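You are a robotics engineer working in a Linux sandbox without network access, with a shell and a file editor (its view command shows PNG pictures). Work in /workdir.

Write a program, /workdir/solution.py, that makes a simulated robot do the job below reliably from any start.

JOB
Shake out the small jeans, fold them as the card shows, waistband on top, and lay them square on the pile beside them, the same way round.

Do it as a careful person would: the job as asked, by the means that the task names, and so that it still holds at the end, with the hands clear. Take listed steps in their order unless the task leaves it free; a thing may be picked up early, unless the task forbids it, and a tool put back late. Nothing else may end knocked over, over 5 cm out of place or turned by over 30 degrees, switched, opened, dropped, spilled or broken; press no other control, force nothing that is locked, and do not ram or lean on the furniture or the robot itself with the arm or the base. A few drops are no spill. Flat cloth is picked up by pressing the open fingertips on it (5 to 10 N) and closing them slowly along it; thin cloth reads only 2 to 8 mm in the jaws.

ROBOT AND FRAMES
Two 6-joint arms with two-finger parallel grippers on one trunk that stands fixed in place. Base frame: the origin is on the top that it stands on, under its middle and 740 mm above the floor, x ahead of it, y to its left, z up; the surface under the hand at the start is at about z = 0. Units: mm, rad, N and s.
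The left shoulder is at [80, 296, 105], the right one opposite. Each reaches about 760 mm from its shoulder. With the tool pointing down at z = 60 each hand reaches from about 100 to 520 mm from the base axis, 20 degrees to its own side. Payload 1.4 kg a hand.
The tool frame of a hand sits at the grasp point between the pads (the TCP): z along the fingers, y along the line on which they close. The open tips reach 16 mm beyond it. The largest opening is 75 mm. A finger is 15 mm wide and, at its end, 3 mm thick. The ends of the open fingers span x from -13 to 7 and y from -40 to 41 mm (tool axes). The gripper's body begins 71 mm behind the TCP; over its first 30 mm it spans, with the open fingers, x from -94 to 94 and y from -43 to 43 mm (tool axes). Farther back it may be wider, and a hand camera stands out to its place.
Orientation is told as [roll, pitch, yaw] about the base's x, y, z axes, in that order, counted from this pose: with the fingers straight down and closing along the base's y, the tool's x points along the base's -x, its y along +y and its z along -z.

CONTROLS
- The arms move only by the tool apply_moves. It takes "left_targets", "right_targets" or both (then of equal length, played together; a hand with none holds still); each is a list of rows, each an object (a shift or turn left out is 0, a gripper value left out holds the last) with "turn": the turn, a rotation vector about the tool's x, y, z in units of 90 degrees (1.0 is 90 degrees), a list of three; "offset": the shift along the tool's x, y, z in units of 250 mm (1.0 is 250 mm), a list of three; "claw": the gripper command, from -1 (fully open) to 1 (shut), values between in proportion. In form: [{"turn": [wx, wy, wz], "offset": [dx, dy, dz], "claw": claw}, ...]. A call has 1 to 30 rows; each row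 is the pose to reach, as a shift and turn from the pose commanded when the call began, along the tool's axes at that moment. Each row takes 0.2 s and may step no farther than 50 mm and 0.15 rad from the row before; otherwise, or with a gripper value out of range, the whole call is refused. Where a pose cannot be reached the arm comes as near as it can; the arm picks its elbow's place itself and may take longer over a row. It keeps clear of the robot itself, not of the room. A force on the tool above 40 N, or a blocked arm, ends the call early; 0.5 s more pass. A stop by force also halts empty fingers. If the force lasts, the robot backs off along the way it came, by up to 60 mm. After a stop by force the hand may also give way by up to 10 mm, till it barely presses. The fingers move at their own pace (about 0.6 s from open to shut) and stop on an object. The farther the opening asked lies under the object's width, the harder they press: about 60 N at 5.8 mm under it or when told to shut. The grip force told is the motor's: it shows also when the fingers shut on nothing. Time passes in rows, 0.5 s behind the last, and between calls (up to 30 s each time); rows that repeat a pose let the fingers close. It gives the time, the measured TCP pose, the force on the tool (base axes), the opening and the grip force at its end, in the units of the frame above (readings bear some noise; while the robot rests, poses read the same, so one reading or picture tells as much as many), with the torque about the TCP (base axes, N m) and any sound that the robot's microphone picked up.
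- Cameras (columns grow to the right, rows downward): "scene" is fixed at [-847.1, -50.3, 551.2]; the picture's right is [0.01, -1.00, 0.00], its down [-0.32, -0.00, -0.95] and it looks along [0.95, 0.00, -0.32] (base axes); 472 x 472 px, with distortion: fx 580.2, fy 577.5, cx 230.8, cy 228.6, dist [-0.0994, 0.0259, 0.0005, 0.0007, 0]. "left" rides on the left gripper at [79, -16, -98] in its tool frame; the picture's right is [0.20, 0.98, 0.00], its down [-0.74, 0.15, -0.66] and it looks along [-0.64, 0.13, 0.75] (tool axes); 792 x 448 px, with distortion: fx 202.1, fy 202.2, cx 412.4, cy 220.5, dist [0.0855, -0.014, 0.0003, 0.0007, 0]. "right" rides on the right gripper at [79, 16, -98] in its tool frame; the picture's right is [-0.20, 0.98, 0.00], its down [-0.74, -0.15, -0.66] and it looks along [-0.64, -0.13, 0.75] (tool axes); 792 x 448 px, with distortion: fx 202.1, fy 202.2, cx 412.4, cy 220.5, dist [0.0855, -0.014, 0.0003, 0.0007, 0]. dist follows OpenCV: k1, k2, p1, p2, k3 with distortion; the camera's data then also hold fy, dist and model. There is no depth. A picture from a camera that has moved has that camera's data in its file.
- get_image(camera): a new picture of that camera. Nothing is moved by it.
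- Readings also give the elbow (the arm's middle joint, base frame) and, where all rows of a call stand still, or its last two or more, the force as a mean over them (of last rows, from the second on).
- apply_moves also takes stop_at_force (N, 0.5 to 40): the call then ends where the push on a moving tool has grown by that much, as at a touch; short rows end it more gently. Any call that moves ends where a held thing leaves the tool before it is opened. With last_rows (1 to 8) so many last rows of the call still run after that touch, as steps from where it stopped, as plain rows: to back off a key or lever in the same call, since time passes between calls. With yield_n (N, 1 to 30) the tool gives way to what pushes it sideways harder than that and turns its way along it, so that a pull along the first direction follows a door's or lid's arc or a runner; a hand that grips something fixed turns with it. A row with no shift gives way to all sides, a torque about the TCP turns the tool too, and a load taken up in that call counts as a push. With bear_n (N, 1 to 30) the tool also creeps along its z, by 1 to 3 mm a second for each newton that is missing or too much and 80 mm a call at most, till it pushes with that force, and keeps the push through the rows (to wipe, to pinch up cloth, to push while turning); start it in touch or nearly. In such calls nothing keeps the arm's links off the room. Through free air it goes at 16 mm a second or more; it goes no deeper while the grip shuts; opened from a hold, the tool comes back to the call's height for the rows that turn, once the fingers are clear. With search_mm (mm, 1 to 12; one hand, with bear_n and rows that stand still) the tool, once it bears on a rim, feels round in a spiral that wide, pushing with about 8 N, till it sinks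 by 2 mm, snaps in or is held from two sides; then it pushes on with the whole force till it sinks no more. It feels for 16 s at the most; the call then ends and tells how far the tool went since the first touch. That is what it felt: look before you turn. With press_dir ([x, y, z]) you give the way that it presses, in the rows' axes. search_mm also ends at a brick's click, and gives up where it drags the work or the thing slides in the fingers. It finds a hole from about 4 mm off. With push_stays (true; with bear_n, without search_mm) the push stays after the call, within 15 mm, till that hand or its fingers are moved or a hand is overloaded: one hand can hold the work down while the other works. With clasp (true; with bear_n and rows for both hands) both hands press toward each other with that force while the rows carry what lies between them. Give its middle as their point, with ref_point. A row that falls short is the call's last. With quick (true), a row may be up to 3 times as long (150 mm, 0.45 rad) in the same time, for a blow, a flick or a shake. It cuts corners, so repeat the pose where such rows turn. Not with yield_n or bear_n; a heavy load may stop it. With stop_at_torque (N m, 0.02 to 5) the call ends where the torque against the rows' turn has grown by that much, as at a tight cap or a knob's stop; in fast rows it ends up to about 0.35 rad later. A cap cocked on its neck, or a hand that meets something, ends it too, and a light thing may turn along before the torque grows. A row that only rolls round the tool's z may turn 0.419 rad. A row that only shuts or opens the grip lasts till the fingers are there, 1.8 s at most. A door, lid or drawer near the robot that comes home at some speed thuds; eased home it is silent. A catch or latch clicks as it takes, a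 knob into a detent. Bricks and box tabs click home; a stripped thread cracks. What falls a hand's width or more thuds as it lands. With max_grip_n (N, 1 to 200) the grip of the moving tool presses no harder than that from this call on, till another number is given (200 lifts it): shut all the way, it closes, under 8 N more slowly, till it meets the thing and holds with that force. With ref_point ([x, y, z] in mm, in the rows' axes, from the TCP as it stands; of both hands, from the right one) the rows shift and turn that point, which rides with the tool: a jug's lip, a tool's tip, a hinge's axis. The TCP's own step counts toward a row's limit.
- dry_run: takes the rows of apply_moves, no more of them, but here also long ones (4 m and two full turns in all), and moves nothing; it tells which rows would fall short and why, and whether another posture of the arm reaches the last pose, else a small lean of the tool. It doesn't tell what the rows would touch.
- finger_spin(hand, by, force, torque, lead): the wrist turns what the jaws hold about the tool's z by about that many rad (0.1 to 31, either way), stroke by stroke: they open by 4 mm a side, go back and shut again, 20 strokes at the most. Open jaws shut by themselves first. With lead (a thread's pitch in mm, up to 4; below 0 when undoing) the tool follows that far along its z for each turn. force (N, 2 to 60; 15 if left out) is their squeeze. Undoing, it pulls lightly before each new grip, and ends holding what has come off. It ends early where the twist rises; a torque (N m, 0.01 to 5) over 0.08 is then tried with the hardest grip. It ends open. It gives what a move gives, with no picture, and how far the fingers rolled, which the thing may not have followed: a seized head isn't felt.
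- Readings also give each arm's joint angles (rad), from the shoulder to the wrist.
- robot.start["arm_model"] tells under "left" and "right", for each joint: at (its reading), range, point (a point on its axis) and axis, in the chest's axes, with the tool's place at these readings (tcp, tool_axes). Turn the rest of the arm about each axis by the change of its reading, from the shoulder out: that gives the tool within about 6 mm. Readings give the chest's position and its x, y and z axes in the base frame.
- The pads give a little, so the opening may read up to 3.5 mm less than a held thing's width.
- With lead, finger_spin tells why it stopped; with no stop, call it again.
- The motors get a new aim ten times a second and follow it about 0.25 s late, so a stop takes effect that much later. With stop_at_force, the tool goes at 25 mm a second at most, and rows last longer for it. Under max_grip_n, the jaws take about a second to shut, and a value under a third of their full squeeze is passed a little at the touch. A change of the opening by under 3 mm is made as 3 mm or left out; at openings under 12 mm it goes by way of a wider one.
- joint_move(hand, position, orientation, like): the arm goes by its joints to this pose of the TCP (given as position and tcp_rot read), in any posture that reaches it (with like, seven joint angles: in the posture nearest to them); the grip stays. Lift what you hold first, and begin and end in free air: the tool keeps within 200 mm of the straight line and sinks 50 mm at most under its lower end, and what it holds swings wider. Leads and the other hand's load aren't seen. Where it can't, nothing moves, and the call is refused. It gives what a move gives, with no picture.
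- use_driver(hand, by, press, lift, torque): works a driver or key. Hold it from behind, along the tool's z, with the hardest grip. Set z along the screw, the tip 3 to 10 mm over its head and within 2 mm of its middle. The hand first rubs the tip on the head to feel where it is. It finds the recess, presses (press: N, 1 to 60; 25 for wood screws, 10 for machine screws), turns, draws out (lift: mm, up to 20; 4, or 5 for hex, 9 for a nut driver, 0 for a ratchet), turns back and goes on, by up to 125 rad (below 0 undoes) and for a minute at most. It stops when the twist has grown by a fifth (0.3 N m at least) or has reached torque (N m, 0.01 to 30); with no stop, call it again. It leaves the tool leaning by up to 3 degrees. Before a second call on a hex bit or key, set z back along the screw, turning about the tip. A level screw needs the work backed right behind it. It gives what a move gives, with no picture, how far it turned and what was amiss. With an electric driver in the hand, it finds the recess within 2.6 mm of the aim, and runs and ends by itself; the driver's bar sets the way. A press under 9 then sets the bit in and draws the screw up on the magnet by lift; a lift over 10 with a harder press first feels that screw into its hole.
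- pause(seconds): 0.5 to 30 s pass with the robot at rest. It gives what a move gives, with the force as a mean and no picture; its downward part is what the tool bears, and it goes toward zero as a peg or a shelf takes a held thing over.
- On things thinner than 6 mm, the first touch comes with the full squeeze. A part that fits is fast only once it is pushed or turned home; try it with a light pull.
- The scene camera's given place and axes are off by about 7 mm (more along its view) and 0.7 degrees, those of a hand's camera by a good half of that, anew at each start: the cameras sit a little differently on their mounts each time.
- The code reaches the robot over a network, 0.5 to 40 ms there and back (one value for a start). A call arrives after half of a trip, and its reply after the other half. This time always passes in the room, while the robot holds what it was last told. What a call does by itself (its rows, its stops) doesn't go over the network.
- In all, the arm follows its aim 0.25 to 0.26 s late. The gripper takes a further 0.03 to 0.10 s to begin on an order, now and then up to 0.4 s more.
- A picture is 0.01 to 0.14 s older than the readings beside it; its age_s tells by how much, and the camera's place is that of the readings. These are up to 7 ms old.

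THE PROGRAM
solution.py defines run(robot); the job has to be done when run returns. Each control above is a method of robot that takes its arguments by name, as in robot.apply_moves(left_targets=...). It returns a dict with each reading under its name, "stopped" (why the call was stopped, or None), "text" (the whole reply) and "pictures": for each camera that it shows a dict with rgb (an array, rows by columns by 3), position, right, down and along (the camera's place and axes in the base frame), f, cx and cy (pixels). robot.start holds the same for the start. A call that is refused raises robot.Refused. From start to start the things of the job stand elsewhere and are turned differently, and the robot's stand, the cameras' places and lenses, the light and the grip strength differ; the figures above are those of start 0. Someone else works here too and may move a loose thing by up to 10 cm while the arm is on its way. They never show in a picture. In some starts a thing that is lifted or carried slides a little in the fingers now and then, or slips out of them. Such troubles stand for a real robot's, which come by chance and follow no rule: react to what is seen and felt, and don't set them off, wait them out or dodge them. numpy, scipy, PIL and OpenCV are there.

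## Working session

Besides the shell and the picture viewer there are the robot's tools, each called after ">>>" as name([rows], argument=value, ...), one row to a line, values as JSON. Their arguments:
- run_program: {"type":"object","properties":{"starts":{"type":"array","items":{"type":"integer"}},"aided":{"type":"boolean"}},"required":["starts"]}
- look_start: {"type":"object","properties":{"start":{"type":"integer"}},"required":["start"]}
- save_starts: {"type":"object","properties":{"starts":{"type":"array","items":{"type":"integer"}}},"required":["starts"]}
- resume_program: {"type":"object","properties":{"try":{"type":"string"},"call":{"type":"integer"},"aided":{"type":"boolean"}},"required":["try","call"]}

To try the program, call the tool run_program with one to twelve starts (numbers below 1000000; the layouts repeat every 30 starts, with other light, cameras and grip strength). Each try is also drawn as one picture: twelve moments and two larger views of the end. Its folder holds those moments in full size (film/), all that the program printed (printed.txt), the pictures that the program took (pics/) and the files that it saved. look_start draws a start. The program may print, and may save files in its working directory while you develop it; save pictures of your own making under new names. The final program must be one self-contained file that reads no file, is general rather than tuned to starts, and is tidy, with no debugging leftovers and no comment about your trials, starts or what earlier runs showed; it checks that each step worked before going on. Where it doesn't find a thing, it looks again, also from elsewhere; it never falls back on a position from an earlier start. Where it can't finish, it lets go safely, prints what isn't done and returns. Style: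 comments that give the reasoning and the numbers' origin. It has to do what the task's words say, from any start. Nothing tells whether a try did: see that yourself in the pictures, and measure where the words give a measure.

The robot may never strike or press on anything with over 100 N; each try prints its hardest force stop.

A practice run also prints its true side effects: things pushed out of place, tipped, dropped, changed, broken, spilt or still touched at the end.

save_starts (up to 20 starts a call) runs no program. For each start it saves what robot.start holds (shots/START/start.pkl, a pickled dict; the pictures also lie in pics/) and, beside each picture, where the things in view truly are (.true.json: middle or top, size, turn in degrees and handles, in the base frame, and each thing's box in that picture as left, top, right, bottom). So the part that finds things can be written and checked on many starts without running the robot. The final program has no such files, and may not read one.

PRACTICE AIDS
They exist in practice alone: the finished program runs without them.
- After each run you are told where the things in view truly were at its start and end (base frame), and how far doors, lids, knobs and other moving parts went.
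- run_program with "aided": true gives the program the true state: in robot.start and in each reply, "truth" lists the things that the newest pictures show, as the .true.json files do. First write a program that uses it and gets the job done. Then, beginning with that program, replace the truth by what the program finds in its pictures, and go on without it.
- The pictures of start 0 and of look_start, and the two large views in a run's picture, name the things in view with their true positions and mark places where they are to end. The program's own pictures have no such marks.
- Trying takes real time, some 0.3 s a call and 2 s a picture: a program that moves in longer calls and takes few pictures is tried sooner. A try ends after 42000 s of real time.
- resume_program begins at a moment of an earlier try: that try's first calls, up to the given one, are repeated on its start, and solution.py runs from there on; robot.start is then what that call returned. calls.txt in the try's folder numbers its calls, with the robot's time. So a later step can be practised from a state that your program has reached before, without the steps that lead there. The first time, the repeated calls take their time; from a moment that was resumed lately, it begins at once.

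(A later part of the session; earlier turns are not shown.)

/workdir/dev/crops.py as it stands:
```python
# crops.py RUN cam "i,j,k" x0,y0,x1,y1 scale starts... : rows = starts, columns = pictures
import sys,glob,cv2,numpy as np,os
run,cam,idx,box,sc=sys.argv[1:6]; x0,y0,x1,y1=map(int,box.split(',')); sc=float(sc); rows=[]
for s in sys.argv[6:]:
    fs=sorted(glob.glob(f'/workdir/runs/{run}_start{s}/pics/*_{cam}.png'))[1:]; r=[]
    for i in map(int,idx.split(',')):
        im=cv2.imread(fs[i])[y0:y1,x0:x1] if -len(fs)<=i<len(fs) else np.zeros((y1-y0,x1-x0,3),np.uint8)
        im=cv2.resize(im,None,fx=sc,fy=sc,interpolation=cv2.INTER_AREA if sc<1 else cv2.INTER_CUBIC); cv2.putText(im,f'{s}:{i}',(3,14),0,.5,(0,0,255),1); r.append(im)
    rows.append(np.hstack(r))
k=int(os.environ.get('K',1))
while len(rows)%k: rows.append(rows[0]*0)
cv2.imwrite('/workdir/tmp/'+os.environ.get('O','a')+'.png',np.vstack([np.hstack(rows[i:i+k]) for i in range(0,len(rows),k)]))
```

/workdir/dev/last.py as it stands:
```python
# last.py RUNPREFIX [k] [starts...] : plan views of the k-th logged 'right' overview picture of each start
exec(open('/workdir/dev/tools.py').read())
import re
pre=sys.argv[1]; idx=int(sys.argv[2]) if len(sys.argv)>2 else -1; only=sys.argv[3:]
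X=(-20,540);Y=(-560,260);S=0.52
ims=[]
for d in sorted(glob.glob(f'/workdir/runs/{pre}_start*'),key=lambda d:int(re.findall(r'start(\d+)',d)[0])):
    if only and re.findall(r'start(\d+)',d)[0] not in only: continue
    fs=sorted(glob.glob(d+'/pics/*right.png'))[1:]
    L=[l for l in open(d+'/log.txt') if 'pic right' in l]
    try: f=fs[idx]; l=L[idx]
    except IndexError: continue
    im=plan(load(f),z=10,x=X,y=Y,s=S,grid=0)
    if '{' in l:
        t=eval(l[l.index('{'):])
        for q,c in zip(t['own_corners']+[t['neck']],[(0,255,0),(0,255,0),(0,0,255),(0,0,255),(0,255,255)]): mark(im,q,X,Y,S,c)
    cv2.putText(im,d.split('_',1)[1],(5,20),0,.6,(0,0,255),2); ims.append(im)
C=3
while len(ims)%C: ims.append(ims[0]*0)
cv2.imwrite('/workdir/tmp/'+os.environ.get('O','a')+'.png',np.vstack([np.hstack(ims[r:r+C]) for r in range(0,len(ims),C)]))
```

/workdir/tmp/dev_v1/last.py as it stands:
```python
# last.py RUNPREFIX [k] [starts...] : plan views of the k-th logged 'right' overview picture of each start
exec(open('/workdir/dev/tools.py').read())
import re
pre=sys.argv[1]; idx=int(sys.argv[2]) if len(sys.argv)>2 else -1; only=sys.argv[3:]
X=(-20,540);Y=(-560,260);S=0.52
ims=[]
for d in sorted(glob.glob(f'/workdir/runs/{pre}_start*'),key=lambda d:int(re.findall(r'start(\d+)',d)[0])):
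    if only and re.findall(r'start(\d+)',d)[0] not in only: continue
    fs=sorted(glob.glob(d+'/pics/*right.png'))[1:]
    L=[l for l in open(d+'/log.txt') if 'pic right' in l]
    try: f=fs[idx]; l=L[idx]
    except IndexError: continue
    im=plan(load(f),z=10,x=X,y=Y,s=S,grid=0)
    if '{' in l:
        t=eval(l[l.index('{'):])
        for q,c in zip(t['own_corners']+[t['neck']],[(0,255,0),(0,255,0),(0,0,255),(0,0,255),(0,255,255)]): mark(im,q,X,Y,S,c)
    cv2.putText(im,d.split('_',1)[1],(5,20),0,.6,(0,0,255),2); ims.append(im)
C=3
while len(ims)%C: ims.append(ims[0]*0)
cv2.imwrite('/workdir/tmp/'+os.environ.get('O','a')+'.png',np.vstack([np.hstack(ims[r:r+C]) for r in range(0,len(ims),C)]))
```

>>> run_program(starts=[0,31,62,93,124,155,186,217,248,279,310,341], aided=true)

```text
start 0: the program ran to its end; ended at 113 s after 29 calls; force stops 0; side effects: none; picture: runs/010_start0/film.png
truly, at the start (base frame, mm): small jeans middle [211.0, -97.0, 19.0], its own corners (two of the hem, then the upper outer ends) [[241.0, -387.0, 9.0], [308.0, -116.0, 5.0], [297.0, -121.0, 8.0], [198.0, -57.0, 2.0]], the middle of its top edge [279.0, -27.0, 3.0], 39% lying open; folded small jeans middle [459.0, -445.0, 64.0], turned -45.0 degrees; folded small jeans middle [449.0, -448.0, 39.0], turned -44.0 degrees; folded small jeans middle [460.0, -445.0, 13.0], turned -46.0 degrees; jeans folding card middle [509.0, -61.0, 133.0], turned -51.0 degrees
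truly, at the end (base frame, mm): small jeans middle [261.0, -257.0, 22.0], its own corners (two of the hem, then the upper outer ends) [[246.0, -174.0, 4.0], [105.0, 57.0, 4.0], [357.0, -426.0, 2.0], [414.0, -390.0, 64.0]], the middle of its top edge [346.0, -436.0, 22.0], 34% lying open; jeans folding card middle [509.0, -61.0, 133.0], turned -51.0 degrees; folded small jeans middle [477.0, -471.0, 64.0], turned -42.0 degrees; folded small jeans middle [461.0, -466.0, 39.0], turned -43.0 degrees

start 31: the program ran to its end; ended at 119 s after 34 calls; force stops 0; side effects: kid jeans is still touched; picture: runs/010_start31/film.png
truly, at the start (base frame, mm): small jeans middle [201.0, -115.0, 19.0], its own corners (two of the hem, then the upper outer ends) [[120.0, -395.0, 10.0], [284.0, -168.0, 5.0], [272.0, -169.0, 8.0], [204.0, -72.0, 2.0]], the middle of its top edge [290.0, -75.0, 3.0], 39% lying open; folded small jeans middle [494.0, -481.0, 64.0], turned -45.0 degrees; folded small jeans middle [484.0, -484.0, 39.0], turned -44.0 degrees; folded small jeans middle [495.0, -481.0, 13.0], turned -46.0 degrees; jeans folding card middle [471.0, 2.0, 133.0], turned -45.0 degrees
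truly, at the end (base frame, mm): small jeans middle [250.0, -274.0, 21.0], its own corners (two of the hem, then the upper outer ends) [[245.0, -177.0, 9.0], [103.0, 33.0, 2.0], [326.0, -476.0, 2.0], [400.0, -339.0, 8.0]], the middle of its top edge [382.0, -410.0, 54.0], 39% lying open; jeans folding card middle [471.0, 2.0, 133.0], turned -45.0 degrees; folded sample shorts middle [-419.0, 435.0, 9.0], turned -46.0 degrees; folded small jeans middle [494.0, -481.0, 64.0], turned -45.0 degrees

start 62: the program ran to its end; ended at 114 s after 30 calls; force stops 0; side effects: none; picture: runs/010_start62/film.png
truly, at the start (base frame, mm): small jeans middle [198.0, -84.0, 19.0], its own corners (two of the hem, then the upper outer ends) [[123.0, -365.0, 10.0], [282.0, -135.0, 5.0], [270.0, -137.0, 8.0], [200.0, -41.0, 2.0]], the middle of its top edge [286.0, -42.0, 3.0], 39% lying open; folded small jeans middle [494.0, -481.0, 64.0], turned -45.0 degrees; folded small jeans middle [484.0, -484.0, 39.0], turned -44.0 degrees; folded small jeans middle [495.0, -481.0, 13.0], turned -46.0 degrees; jeans folding card middle [465.0, 30.0, 133.0], turned -46.0 degrees
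truly, at the end (base frame, mm): small jeans middle [290.0, -259.0, 18.0], its own corners (two of the hem, then the upper outer ends) [[274.0, -148.0, 12.0], [82.0, 23.0, 16.0], [443.0, -357.0, 9.0], [345.0, -364.0, 66.0]], the middle of its top edge [411.0, -429.0, 24.0], 41% lying open; jeans folding card middle [465.0, 30.0, 133.0], turned -46.0 degrees; folded small jeans middle [494.0, -481.0, 64.0], turned -45.0 degrees

start 93: the program ran to its end; ended at 107 s after 29 calls; force stops 0; side effects: kid jeans is still touched; picture: runs/010_start93/film.png
truly, at the start (base frame, mm): small jeans middle [235.0, -140.0, 19.0], its own corners (two of the hem, then the upper outer ends) [[274.0, -428.0, 10.0], [332.0, -155.0, 5.0], [322.0, -161.0, 8.0], [221.0, -99.0, 2.0]], the middle of its top edge [300.0, -68.0, 3.0], 39% lying open; folded small jeans middle [494.0, -481.0, 64.0], turned -45.0 degrees; folded small jeans middle [484.0, -484.0, 39.0], turned -44.0 degrees; folded small jeans middle [495.0, -481.0, 13.0], turned -46.0 degrees; jeans folding card middle [386.0, 21.0, 133.0], turned -43.0 degrees
truly, at the end (base frame, mm): small jeans middle [279.0, -293.0, 18.0], its own corners (two of the hem, then the upper outer ends) [[329.0, -209.0, 9.0], [119.0, 40.0, 17.0], [434.0, -392.0, 2.0], [407.0, -319.0, 36.0]], the middle of its top edge [398.0, -426.0, 69.0], 42% lying open; jeans folding card middle [388.0, 22.0, 133.0], turned -42.0 degrees; folded small jeans middle [494.0, -481.0, 64.0], turned -45.0 degrees

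start 124: the program ran to its end; ended at 103 s after 29 calls; force stops 0; side effects: none; picture: runs/010_start124/film.png
truly, at the start (base frame, mm): small jeans middle [185.0, -111.0, 19.0], its own corners (two of the hem, then the upper outer ends) [[148.0, -400.0, 10.0], [275.0, -151.0, 5.0], [263.0, -154.0, 8.0], [182.0, -68.0, 2.0]], the middle of its top edge [267.0, -58.0, 3.0], 39% lying open; folded small jeans middle [494.0, -481.0, 64.0], turned -45.0 degrees; folded small jeans middle [484.0, -484.0, 39.0], turned -44.0 degrees; folded small jeans middle [495.0, -481.0, 13.0], turned -46.0 degrees; jeans folding card middle [473.0, 5.0, 133.0], turned -41.0 degrees
truly, at the end (base frame, mm): small jeans middle [338.0, -273.0, 20.0], its own corners (two of the hem, then the upper outer ends) [[370.0, -242.0, 10.0], [139.0, -5.0, 8.0], [270.0, -388.0, 11.0], [437.0, -405.0, 36.0]], the middle of its top edge [360.0, -422.0, 49.0], 36% lying open; jeans folding card middle [473.0, 5.0, 133.0], turned -41.0 degrees; folded small jeans middle [494.0, -481.0, 64.0], turned -45.0 degrees

start 155: the program ran to its end; ended at 120 s after 34 calls; force stops 0; side effects: none; picture: runs/010_start155/film.png
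truly, at the start (base frame, mm): small jeans middle [214.0, -103.0, 19.0], its own corners (two of the hem, then the upper outer ends) [[251.0, -392.0, 10.0], [312.0, -119.0, 5.0], [301.0, -125.0, 8.0], [200.0, -63.0, 2.0]], the middle of its top edge [280.0, -31.0, 3.0], 39% lying open; folded small jeans middle [494.0, -481.0, 64.0], turned -45.0 degrees; folded small jeans middle [484.0, -484.0, 39.0], turned -44.0 degrees; folded small jeans middle [495.0, -481.0, 13.0], turned -46.0 degrees; jeans folding card middle [491.0, -3.0, 133.0], turned -49.0 degrees
truly, at the end (base frame, mm): small jeans middle [287.0, -281.0, 17.0], its own corners (two of the hem, then the upper outer ends) [[236.0, -244.0, 3.0], [91.0, 6.0, 14.0], [313.0, -478.0, 7.0], [436.0, -351.0, 1.0]], the middle of its top edge [396.0, -398.0, 6.0], 38% lying open; jeans folding card middle [491.0, -3.0, 133.0], turned -49.0 degrees; folded small jeans middle [494.0, -481.0, 64.0], turned -45.0 degrees; folded small jeans middle [484.0, -484.0, 39.0], turned -44.0 degrees

start 186: the program crashed; ended at 1 s after 1 calls; force stops 0; side effects: none; picture: runs/010_start186/film.png
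truly, at the start (base frame, mm): small jeans middle [215.0, -147.0, 19.0], its own corners (two of the hem, then the upper outer ends) [[260.0, -434.0, 10.0], [313.0, -160.0, 5.0], [302.0, -166.0, 8.0], [200.0, -107.0, 2.0]], the middle of its top edge [279.0, -73.0, 3.0], 39% lying open; folded small jeans middle [494.0, -481.0, 64.0], turned -45.0 degrees; folded small jeans middle [484.0, -484.0, 39.0], turned -44.0 degrees; folded small jeans middle [495.0, -481.0, 13.0], turned -46.0 degrees; jeans folding card middle [449.0, 6.0, 133.0], turned -49.0 degrees
truly, at the end (base frame, mm): small jeans middle [215.0, -147.0, 19.0], its own corners (two of the hem, then the upper outer ends) [[260.0, -434.0, 10.0], [313.0, -160.0, 5.0], [302.0, -166.0, 8.0], [200.0, -107.0, 2.0]], the middle of its top edge [279.0, -73.0, 3.0], 39% lying open; folded small jeans middle [494.0, -481.0, 64.0], turned -45.0 degrees; folded small jeans middle [484.0, -484.0, 39.0], turned -44.0 degrees; folded small jeans middle [495.0, -481.0, 13.0], turned -46.0 degrees; jeans folding card middle [449.0, 6.0, 133.0], turned -49.0 degrees
Traceback (most recent call last):
  File "solution.py", line 549, in run
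    rig.go('left', np.array([1.9,-0.4,0.5,-0.2,0,0]))
    ~~~~~~^^^^^^^^^^^^^^^^^^^^^^^^^^^^^^^^^^^^^^^^^^^
  File "solution.py", line 402, in go
    self.play({side: self.way_to(side, goal, **how)})
    ~~~~~~~~~^^^^^^^^^^^^^^^^^^^^^^^^^^^^^^^^^^^^^^^^
  File "solution.py", line 389, in play
    raise Trouble(fault)
<run_path>.Trouble: stopped in row 2 (left hand): the arm was blocked; the commanded pose is now the measured one

start 217: the program ran to its end; ended at 109 s after 29 calls; force stops 0; side effects: none; picture: runs/010_start217/film.png
truly, at the start (base frame, mm): small jeans middle [212.0, -90.0, 19.0], its own corners (two of the hem, then the upper outer ends) [[151.0, -375.0, 10.0], [299.0, -137.0, 5.0], [287.0, -139.0, 8.0], [212.0, -47.0, 2.0]], the middle of its top edge [298.0, -44.0, 3.0], 39% lying open; folded small jeans middle [494.0, -481.0, 64.0], turned -45.0 degrees; jeans folding card middle [551.0, -126.0, 133.0], turned -46.0 degrees; folded small jeans middle [484.0, -484.0, 39.0], turned -44.0 degrees; folded small jeans middle [495.0, -481.0, 13.0], turned -46.0 degrees
truly, at the end (base frame, mm): small jeans middle [306.0, -255.0, 17.0], its own corners (two of the hem, then the upper outer ends) [[352.0, -248.0, 8.0], [155.0, 99.0, 6.0], [271.0, -434.0, 15.0], [467.0, -377.0, 53.0]], the middle of its top edge [371.0, -421.0, 59.0], 38% lying open; jeans folding card middle [551.0, -126.0, 133.0], turned -46.0 degrees; folded small jeans middle [494.0, -481.0, 64.0], turned -45.0 degrees

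start 248: the program ran to its end; ended at 128 s after 34 calls; force stops 0; side effects: kid jeans is still touched; picture: runs/010_start248/film.png
truly, at the start (base frame, mm): small jeans middle [217.0, -124.0, 19.0], its own corners (two of the hem, then the upper outer ends) [[230.0, -415.0, 10.0], [313.0, -148.0, 5.0], [301.0, -153.0, 8.0], [206.0, -82.0, 2.0]], the middle of its top edge [288.0, -58.0, 3.0], 39% lying open; folded small jeans middle [529.0, -516.0, 64.0], turned -45.0 degrees; folded small jeans middle [520.0, -519.0, 39.0], turned -44.0 degrees; jeans folding card middle [588.0, -82.0, 133.0], turned -44.0 degrees; folded small jeans middle [531.0, -516.0, 13.0], turned -46.0 degrees
truly, at the end (base frame, mm): small jeans middle [269.0, -273.0, 20.0], its own corners (two of the hem, then the upper outer ends) [[233.0, -202.0, 4.0], [110.0, 43.0, 2.0], [388.0, -410.0, 2.0], [414.0, -356.0, 2.0]], the middle of its top edge [395.0, -405.0, 53.0], 32% lying open; jeans folding card middle [588.0, -82.0, 133.0], turned -44.0 degrees

start 279: the program crashed; ended at 0 s after 0 calls; force stops 0; side effects: none; picture: runs/010_start279/film.png
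truly, at the start (base frame, mm): small jeans middle [249.0, -150.0, 19.0], its own corners (two of the hem, then the upper outer ends) [[153.0, -425.0, 10.0], [329.0, -208.0, 5.0], [317.0, -208.0, 8.0], [255.0, -108.0, 2.0]], the middle of its top edge [340.0, -115.0, 3.0], 39% lying open; folded small jeans middle [494.0, -481.0, 64.0], turned -45.0 degrees; folded small jeans middle [484.0, -484.0, 39.0], turned -44.0 degrees; folded small jeans middle [495.0, -481.0, 13.0], turned -46.0 degrees; jeans folding card middle [442.0, 65.0, 133.0], turned -44.0 degrees
truly, at the end (base frame, mm): small jeans middle [249.0, -150.0, 19.0], its own corners (two of the hem, then the upper outer ends) [[153.0, -425.0, 10.0], [329.0, -208.0, 5.0], [317.0, -208.0, 8.0], [255.0, -108.0, 2.0]], the middle of its top edge [340.0, -115.0, 3.0], 39% lying open; folded small jeans middle [494.0, -481.0, 64.0], turned -45.0 degrees; folded small jeans middle [484.0, -484.0, 39.0], turned -44.0 degrees; folded small jeans middle [495.0, -481.0, 13.0], turned -46.0 degrees; jeans folding card middle [442.0, 65.0, 133.0], turned -44.0 degrees
Traceback (most recent call last):
  File "solution.py", line 549, in run
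    rig.go('left', np.array([1.9,-0.4,0.5,-0.2,0,0]))
    ~~~~~~^^^^^^^^^^^^^^^^^^^^^^^^^^^^^^^^^^^^^^^^^^^
  File "solution.py", line 402, in go
    self.play({side: self.way_to(side, goal, **how)})
                     ~~~~~~~~~~~^^^^^^^^^^^^^^^^^^^
  File "solution.py", line 398, in way_to
    raise Trouble("no free way for the %s arm" % side)
<run_path>.Trouble: no free way for the left arm

start 310: the program crashed; ended at 76 s after 21 calls; force stops 0; side effects: kid jeans is still touched; picture: runs/010_start310/film.png
truly, at the start (base frame, mm): small jeans middle [197.0, -152.0, 19.0], its own corners (two of the hem, then the upper outer ends) [[236.0, -440.0, 10.0], [295.0, -167.0, 5.0], [284.0, -173.0, 8.0], [183.0, -111.0, 2.0]], the middle of its top edge [263.0, -80.0, 3.0], 39% lying open; folded small jeans middle [494.0, -481.0, 64.0], turned -45.0 degrees; folded small jeans middle [484.0, -484.0, 39.0], turned -44.0 degrees; folded small jeans middle [495.0, -481.0, 13.0], turned -46.0 degrees; jeans folding card middle [477.0, 41.0, 133.0], turned -43.0 degrees
truly, at the end (base frame, mm): small jeans middle [244.0, -219.0, 13.0], its own corners (two of the hem, then the upper outer ends) [[284.0, -157.0, 10.0], [187.0, 48.0, 3.0], [178.0, -376.0, 18.0], [347.0, -364.0, 29.0]], the middle of its top edge [260.0, -376.0, 38.0], 42% lying open; folded small jeans middle [484.0, -484.0, 39.0], turned -44.0 degrees; folded small jeans middle [494.0, -481.0, 64.0], turned -45.0 degrees; folded small jeans middle [495.0, -481.0, 13.0], turned -46.0 degrees; jeans folding card middle [477.0, 41.0, 133.0], turned -43.0 degrees
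Traceback (most recent call last):
  File "solution.py", line 557, in run
    hang_lay(rig,side,at_height((c1+c2)/2+n*22,4),bearing(n),TOP,END,'ridge')
    ~~~~~~~~^^^^^^^^^^^^^^^^^^^^^^^^^^^^^^^^^^^^^^^^^^^^^^^^^^^^^^^^^^^^^^^^^
  File "solution.py", line 524, in hang_lay
    pinch(rig,side,q,opening)
    ~~~~~^^^^^^^^^^^^^^^^^^^^
  File "solution.py", line 499, in pinch
    rig.play({side:[q[1],shifted(side,q[0],10*UP),q[0],P,P]+[(P,w) for w in np.linspace(opening,0,7)[1:]]+[P]})
    ~~~~~~~~^^^^^^^^^^^^^^^^^^^^^^^^^^^^^^^^^^^^^^^^^^^^^^^^^^^^^^^^^^^^^^^^^^^^^^^^^^^^^^^^^^^^^^^^^^^^^^^^^^^
  File "solution.py", line 389, in play
    raise Trouble(fault)
<run_path>.Trouble: stopped in row 9 (right hand): the held thing left the tool; the commanded pose is now the measured one

start 341: the program ran to its end; ended at 99 s after 29 calls; force stops 0; side effects: kid jeans is still touched; picture: runs/010_start341/film.png
truly, at the start (base frame, mm): small jeans middle [210.0, -84.0, 19.0], its own corners (two of the hem, then the upper outer ends) [[161.0, -371.0, 10.0], [299.0, -128.0, 5.0], [287.0, -130.0, 8.0], [209.0, -41.0, 2.0]], the middle of its top edge [294.0, -35.0, 3.0], 39% lying open; folded small jeans middle [494.0, -481.0, 64.0], turned -45.0 degrees; jeans folding card middle [552.0, -133.0, 133.0], turned -48.0 degrees; folded small jeans middle [484.0, -484.0, 39.0], turned -44.0 degrees; folded small jeans middle [495.0, -481.0, 13.0], turned -46.0 degrees
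truly, at the end (base frame, mm): small jeans middle [273.0, -304.0, 18.0], its own corners (two of the hem, then the upper outer ends) [[284.0, -308.0, 2.0], [127.0, 19.0, 12.0], [426.0, -397.0, 2.0], [409.0, -320.0, 45.0]], the middle of its top edge [401.0, -424.0, 68.0], 37% lying open; jeans folding card middle [552.0, -133.0, 133.0], turned -48.0 degrees; folded sample shorts middle [-419.0, 435.0, 9.0], turned -46.0 degrees; folded small jeans middle [494.0, -481.0, 64.0], turned -45.0 degrees
```

```bash
cd /workdir && sed -i 's/X=(-20,540);Y=(-560,260);S=0.52/X=(0,540);Y=(-560,140);S=0.6/' dev/last.py; L="0 31 62 93 124 155 217 248 310 341"; O=a python3 dev/last.py 010 1 $L; O=b python3 dev/last.py 010 -1 $L; for s in $L; do echo $s $(grep -A1 "top z" runs/010_start$s/log.txt -A2 | grep -v "top z" | grep -o "w [0-9.]* *$" | tr '\n' ' ') $(grep span runs/010_start$s/log.txt | cut -c1-9); done; head -3 runs/010_start186/log.txt
```

```text
0 w 75.1 w 6.8 w 59.8 w 59.8 w 74.5 w 11.2 span 103.
31 w 75.1 w 5.2 w 59.8 w 11.2 w 75.1 w 11.2 span 206.
62 w 75.1 w 7.0 w 59.9 w 59.9 w 74.7 w 12.6 span 153.
93 w 75.0 w 7.0 w 60.0 w 60.0 w 75.0 w 15.8 span 199.
124 w 75.0 w 5.0 w 59.6 w 59.6 w 74.7 w 12.7 span 139.
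155 w 74.9 w 3.9 w 59.7 w 7.8 w 74.9 w 11.3 span 166.
217 w 74.9 w 4.9 w 59.5 w 59.5 w 74.5 w 11.5 span 140.
248 w 75.1 w 4.5 w 59.9 w 9.4 w 75.1 w 10.3 span 154.
310 w 75.0 w 8.0 w 59.8 w 59.8 w 75.0 span 222.
341 w 75.0 w 6.4 w 60.0 w 60.0 w 74.8 w 11.6 span 218.
1 move t 1.3 wall 2 | l tip [288, 249, 108] F [0.2, 0.8, 0.2] w 74.9 | r tip [396, -296, 105] F [-0.2, 0.5, 0.6] w 74.9 stopped in row 2 (left hand): the arm was blocked; the commanded pose is now the measured one
```

View /workdir/tmp/a.png

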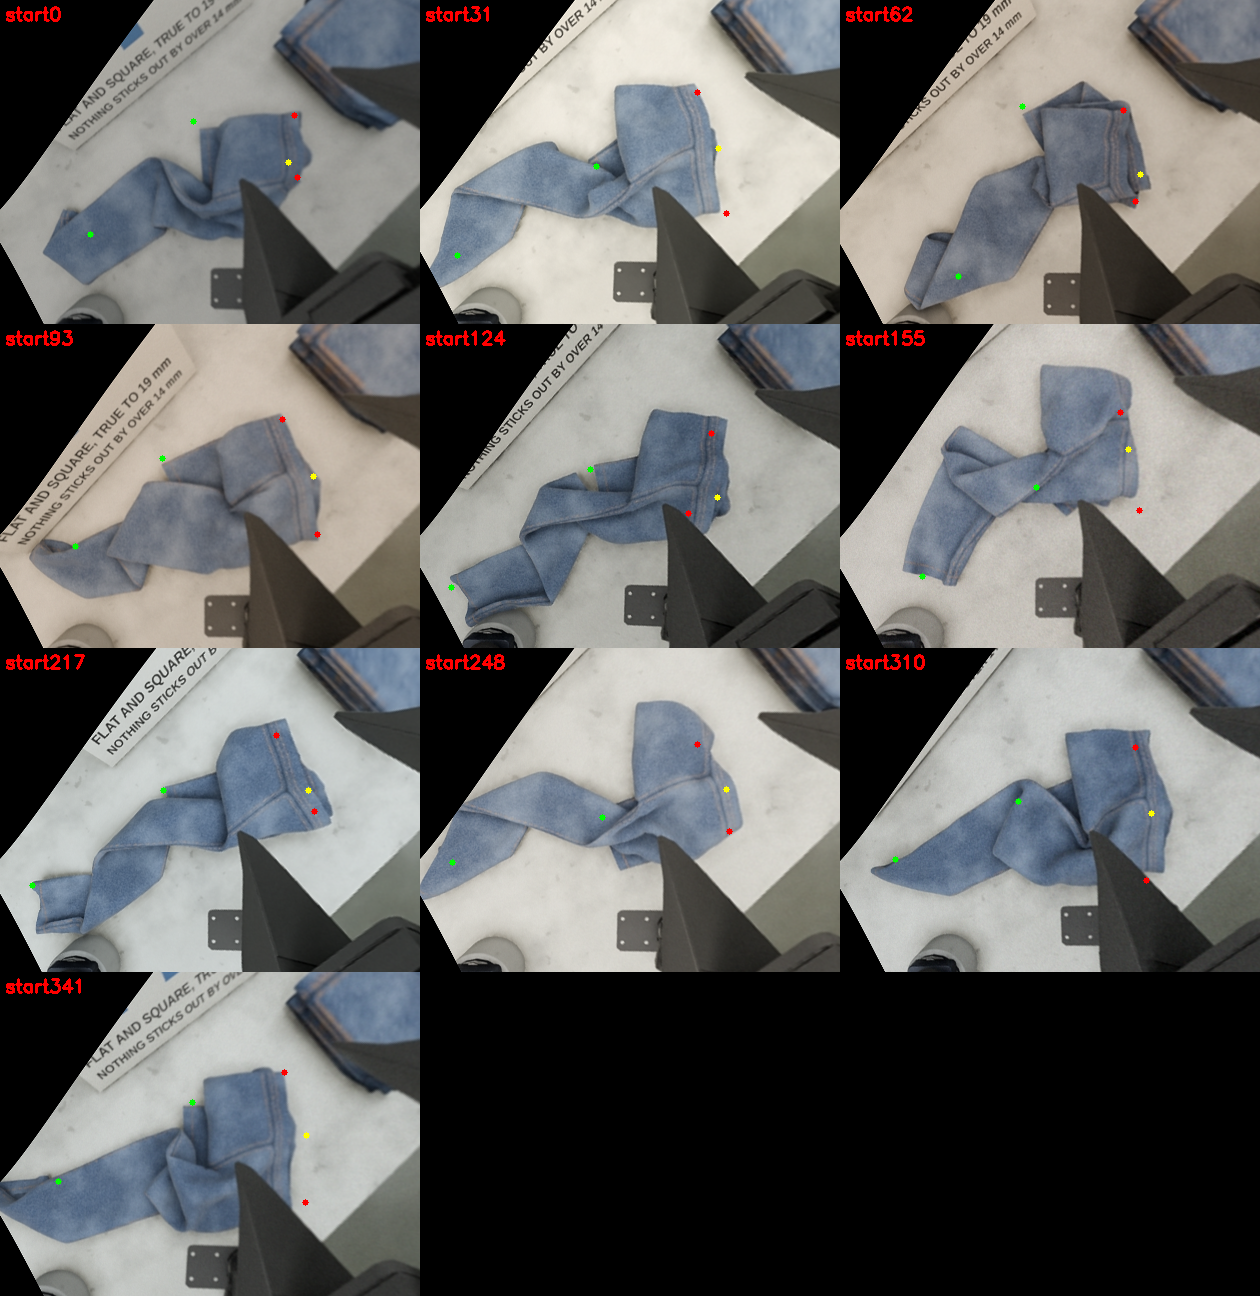

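View /workdir/tmp/b.png

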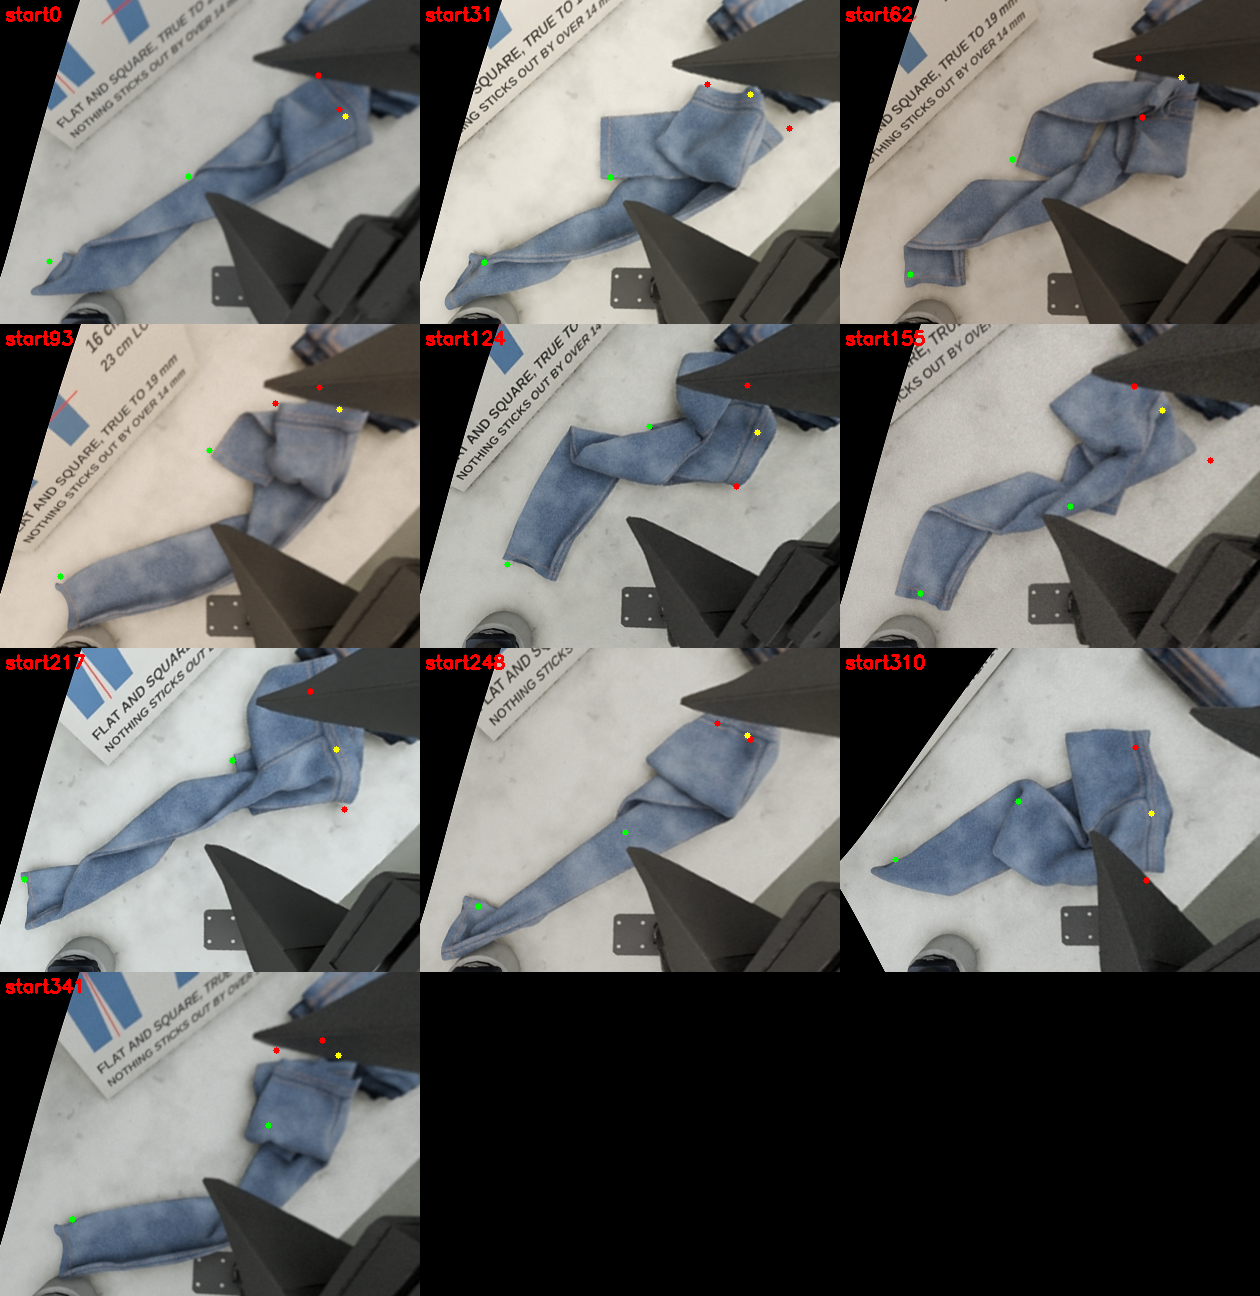

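```bash
cd /workdir && for s in 0 124 248; do grep "pic" runs/010_start$s/log.txt | sed -n '1,2p' | cut -c1-190; done; O=b python3 dev/crops.py 010 right 0,1 130,20,490,260 1.7 124 248; K=3 python3 dev/crops.py 010 scene 0 120,0,330,400 1.0 0 62 124 248 155 341; python3 - <<'E'
import cv2,numpy as np
a=cv2.imread('/workdir/tmp/a.png'); b=cv2.imread('/workdir/tmp/b.png')
a=np.hstack([a[:400],a[400:]]); W=max(a.shape[1],b.shape[1]); f=lambda i:cv2.copyMakeBorder(i,0,0,0,W-i.shape[1],0)
cv2.imwrite('/workdir/tmp/a.png',np.vstack([f(a),f(b)]))
E
```

```text
9 pic right {'top_z': 66.0, 'own_corners': [[241.0, -387.0, 8.0], [377.0, -372.0, 4.0], [328.0, -115.0, 16.0], [130.0, -70.0, 31.0]], 'neck': [235.0, -96.0, 17.0], 'lies_open': 0.35}
15 pic scene {'top_z': 644.0, 'own_corners': [[180.0, 56.0, 318.0], [114.0, -14.0, 7.0], [138.0, -88.0, 473.0], [159.0, -24.0, 630.0]], 'neck': [120.0, -62.0, 568.0], 'lies_open': 0.13}
9 pic right {'top_z': 61.0, 'own_corners': [[148.0, -400.0, 10.0], [385.0, -387.0, 2.0], [277.0, -153.0, 17.0], [124.0, -47.0, 29.0]], 'neck': [200.0, -118.0, 17.0], 'lies_open': 0.4}
15 pic scene {'top_z': 639.0, 'own_corners': [[171.0, -2.0, 307.0], [110.0, 45.0, 2.0], [92.0, -101.0, 506.0], [181.0, -22.0, 627.0]], 'neck': [102.0, -54.0, 600.0], 'lies_open': 0.12}
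9 pic right {'top_z': 65.0, 'own_corners': [[230.0, -414.0, 10.0], [377.0, -381.0, 2.0], [264.0, -209.0, 18.0], [181.0, -50.0, 2.0]], 'neck': [230.0, -117.0, 22.0], 'lies_open': 0.38}
14 pic scene {'top_z': 633.0, 'own_corners': [[162.0, 5.0, 319.0], [178.0, 93.0, 59.0], [85.0, -27.0, 526.0], [209.0, 10.0, 578.0]], 'neck': [149.0, -3.0, 595.0], 'lies_open': 0.14}
```

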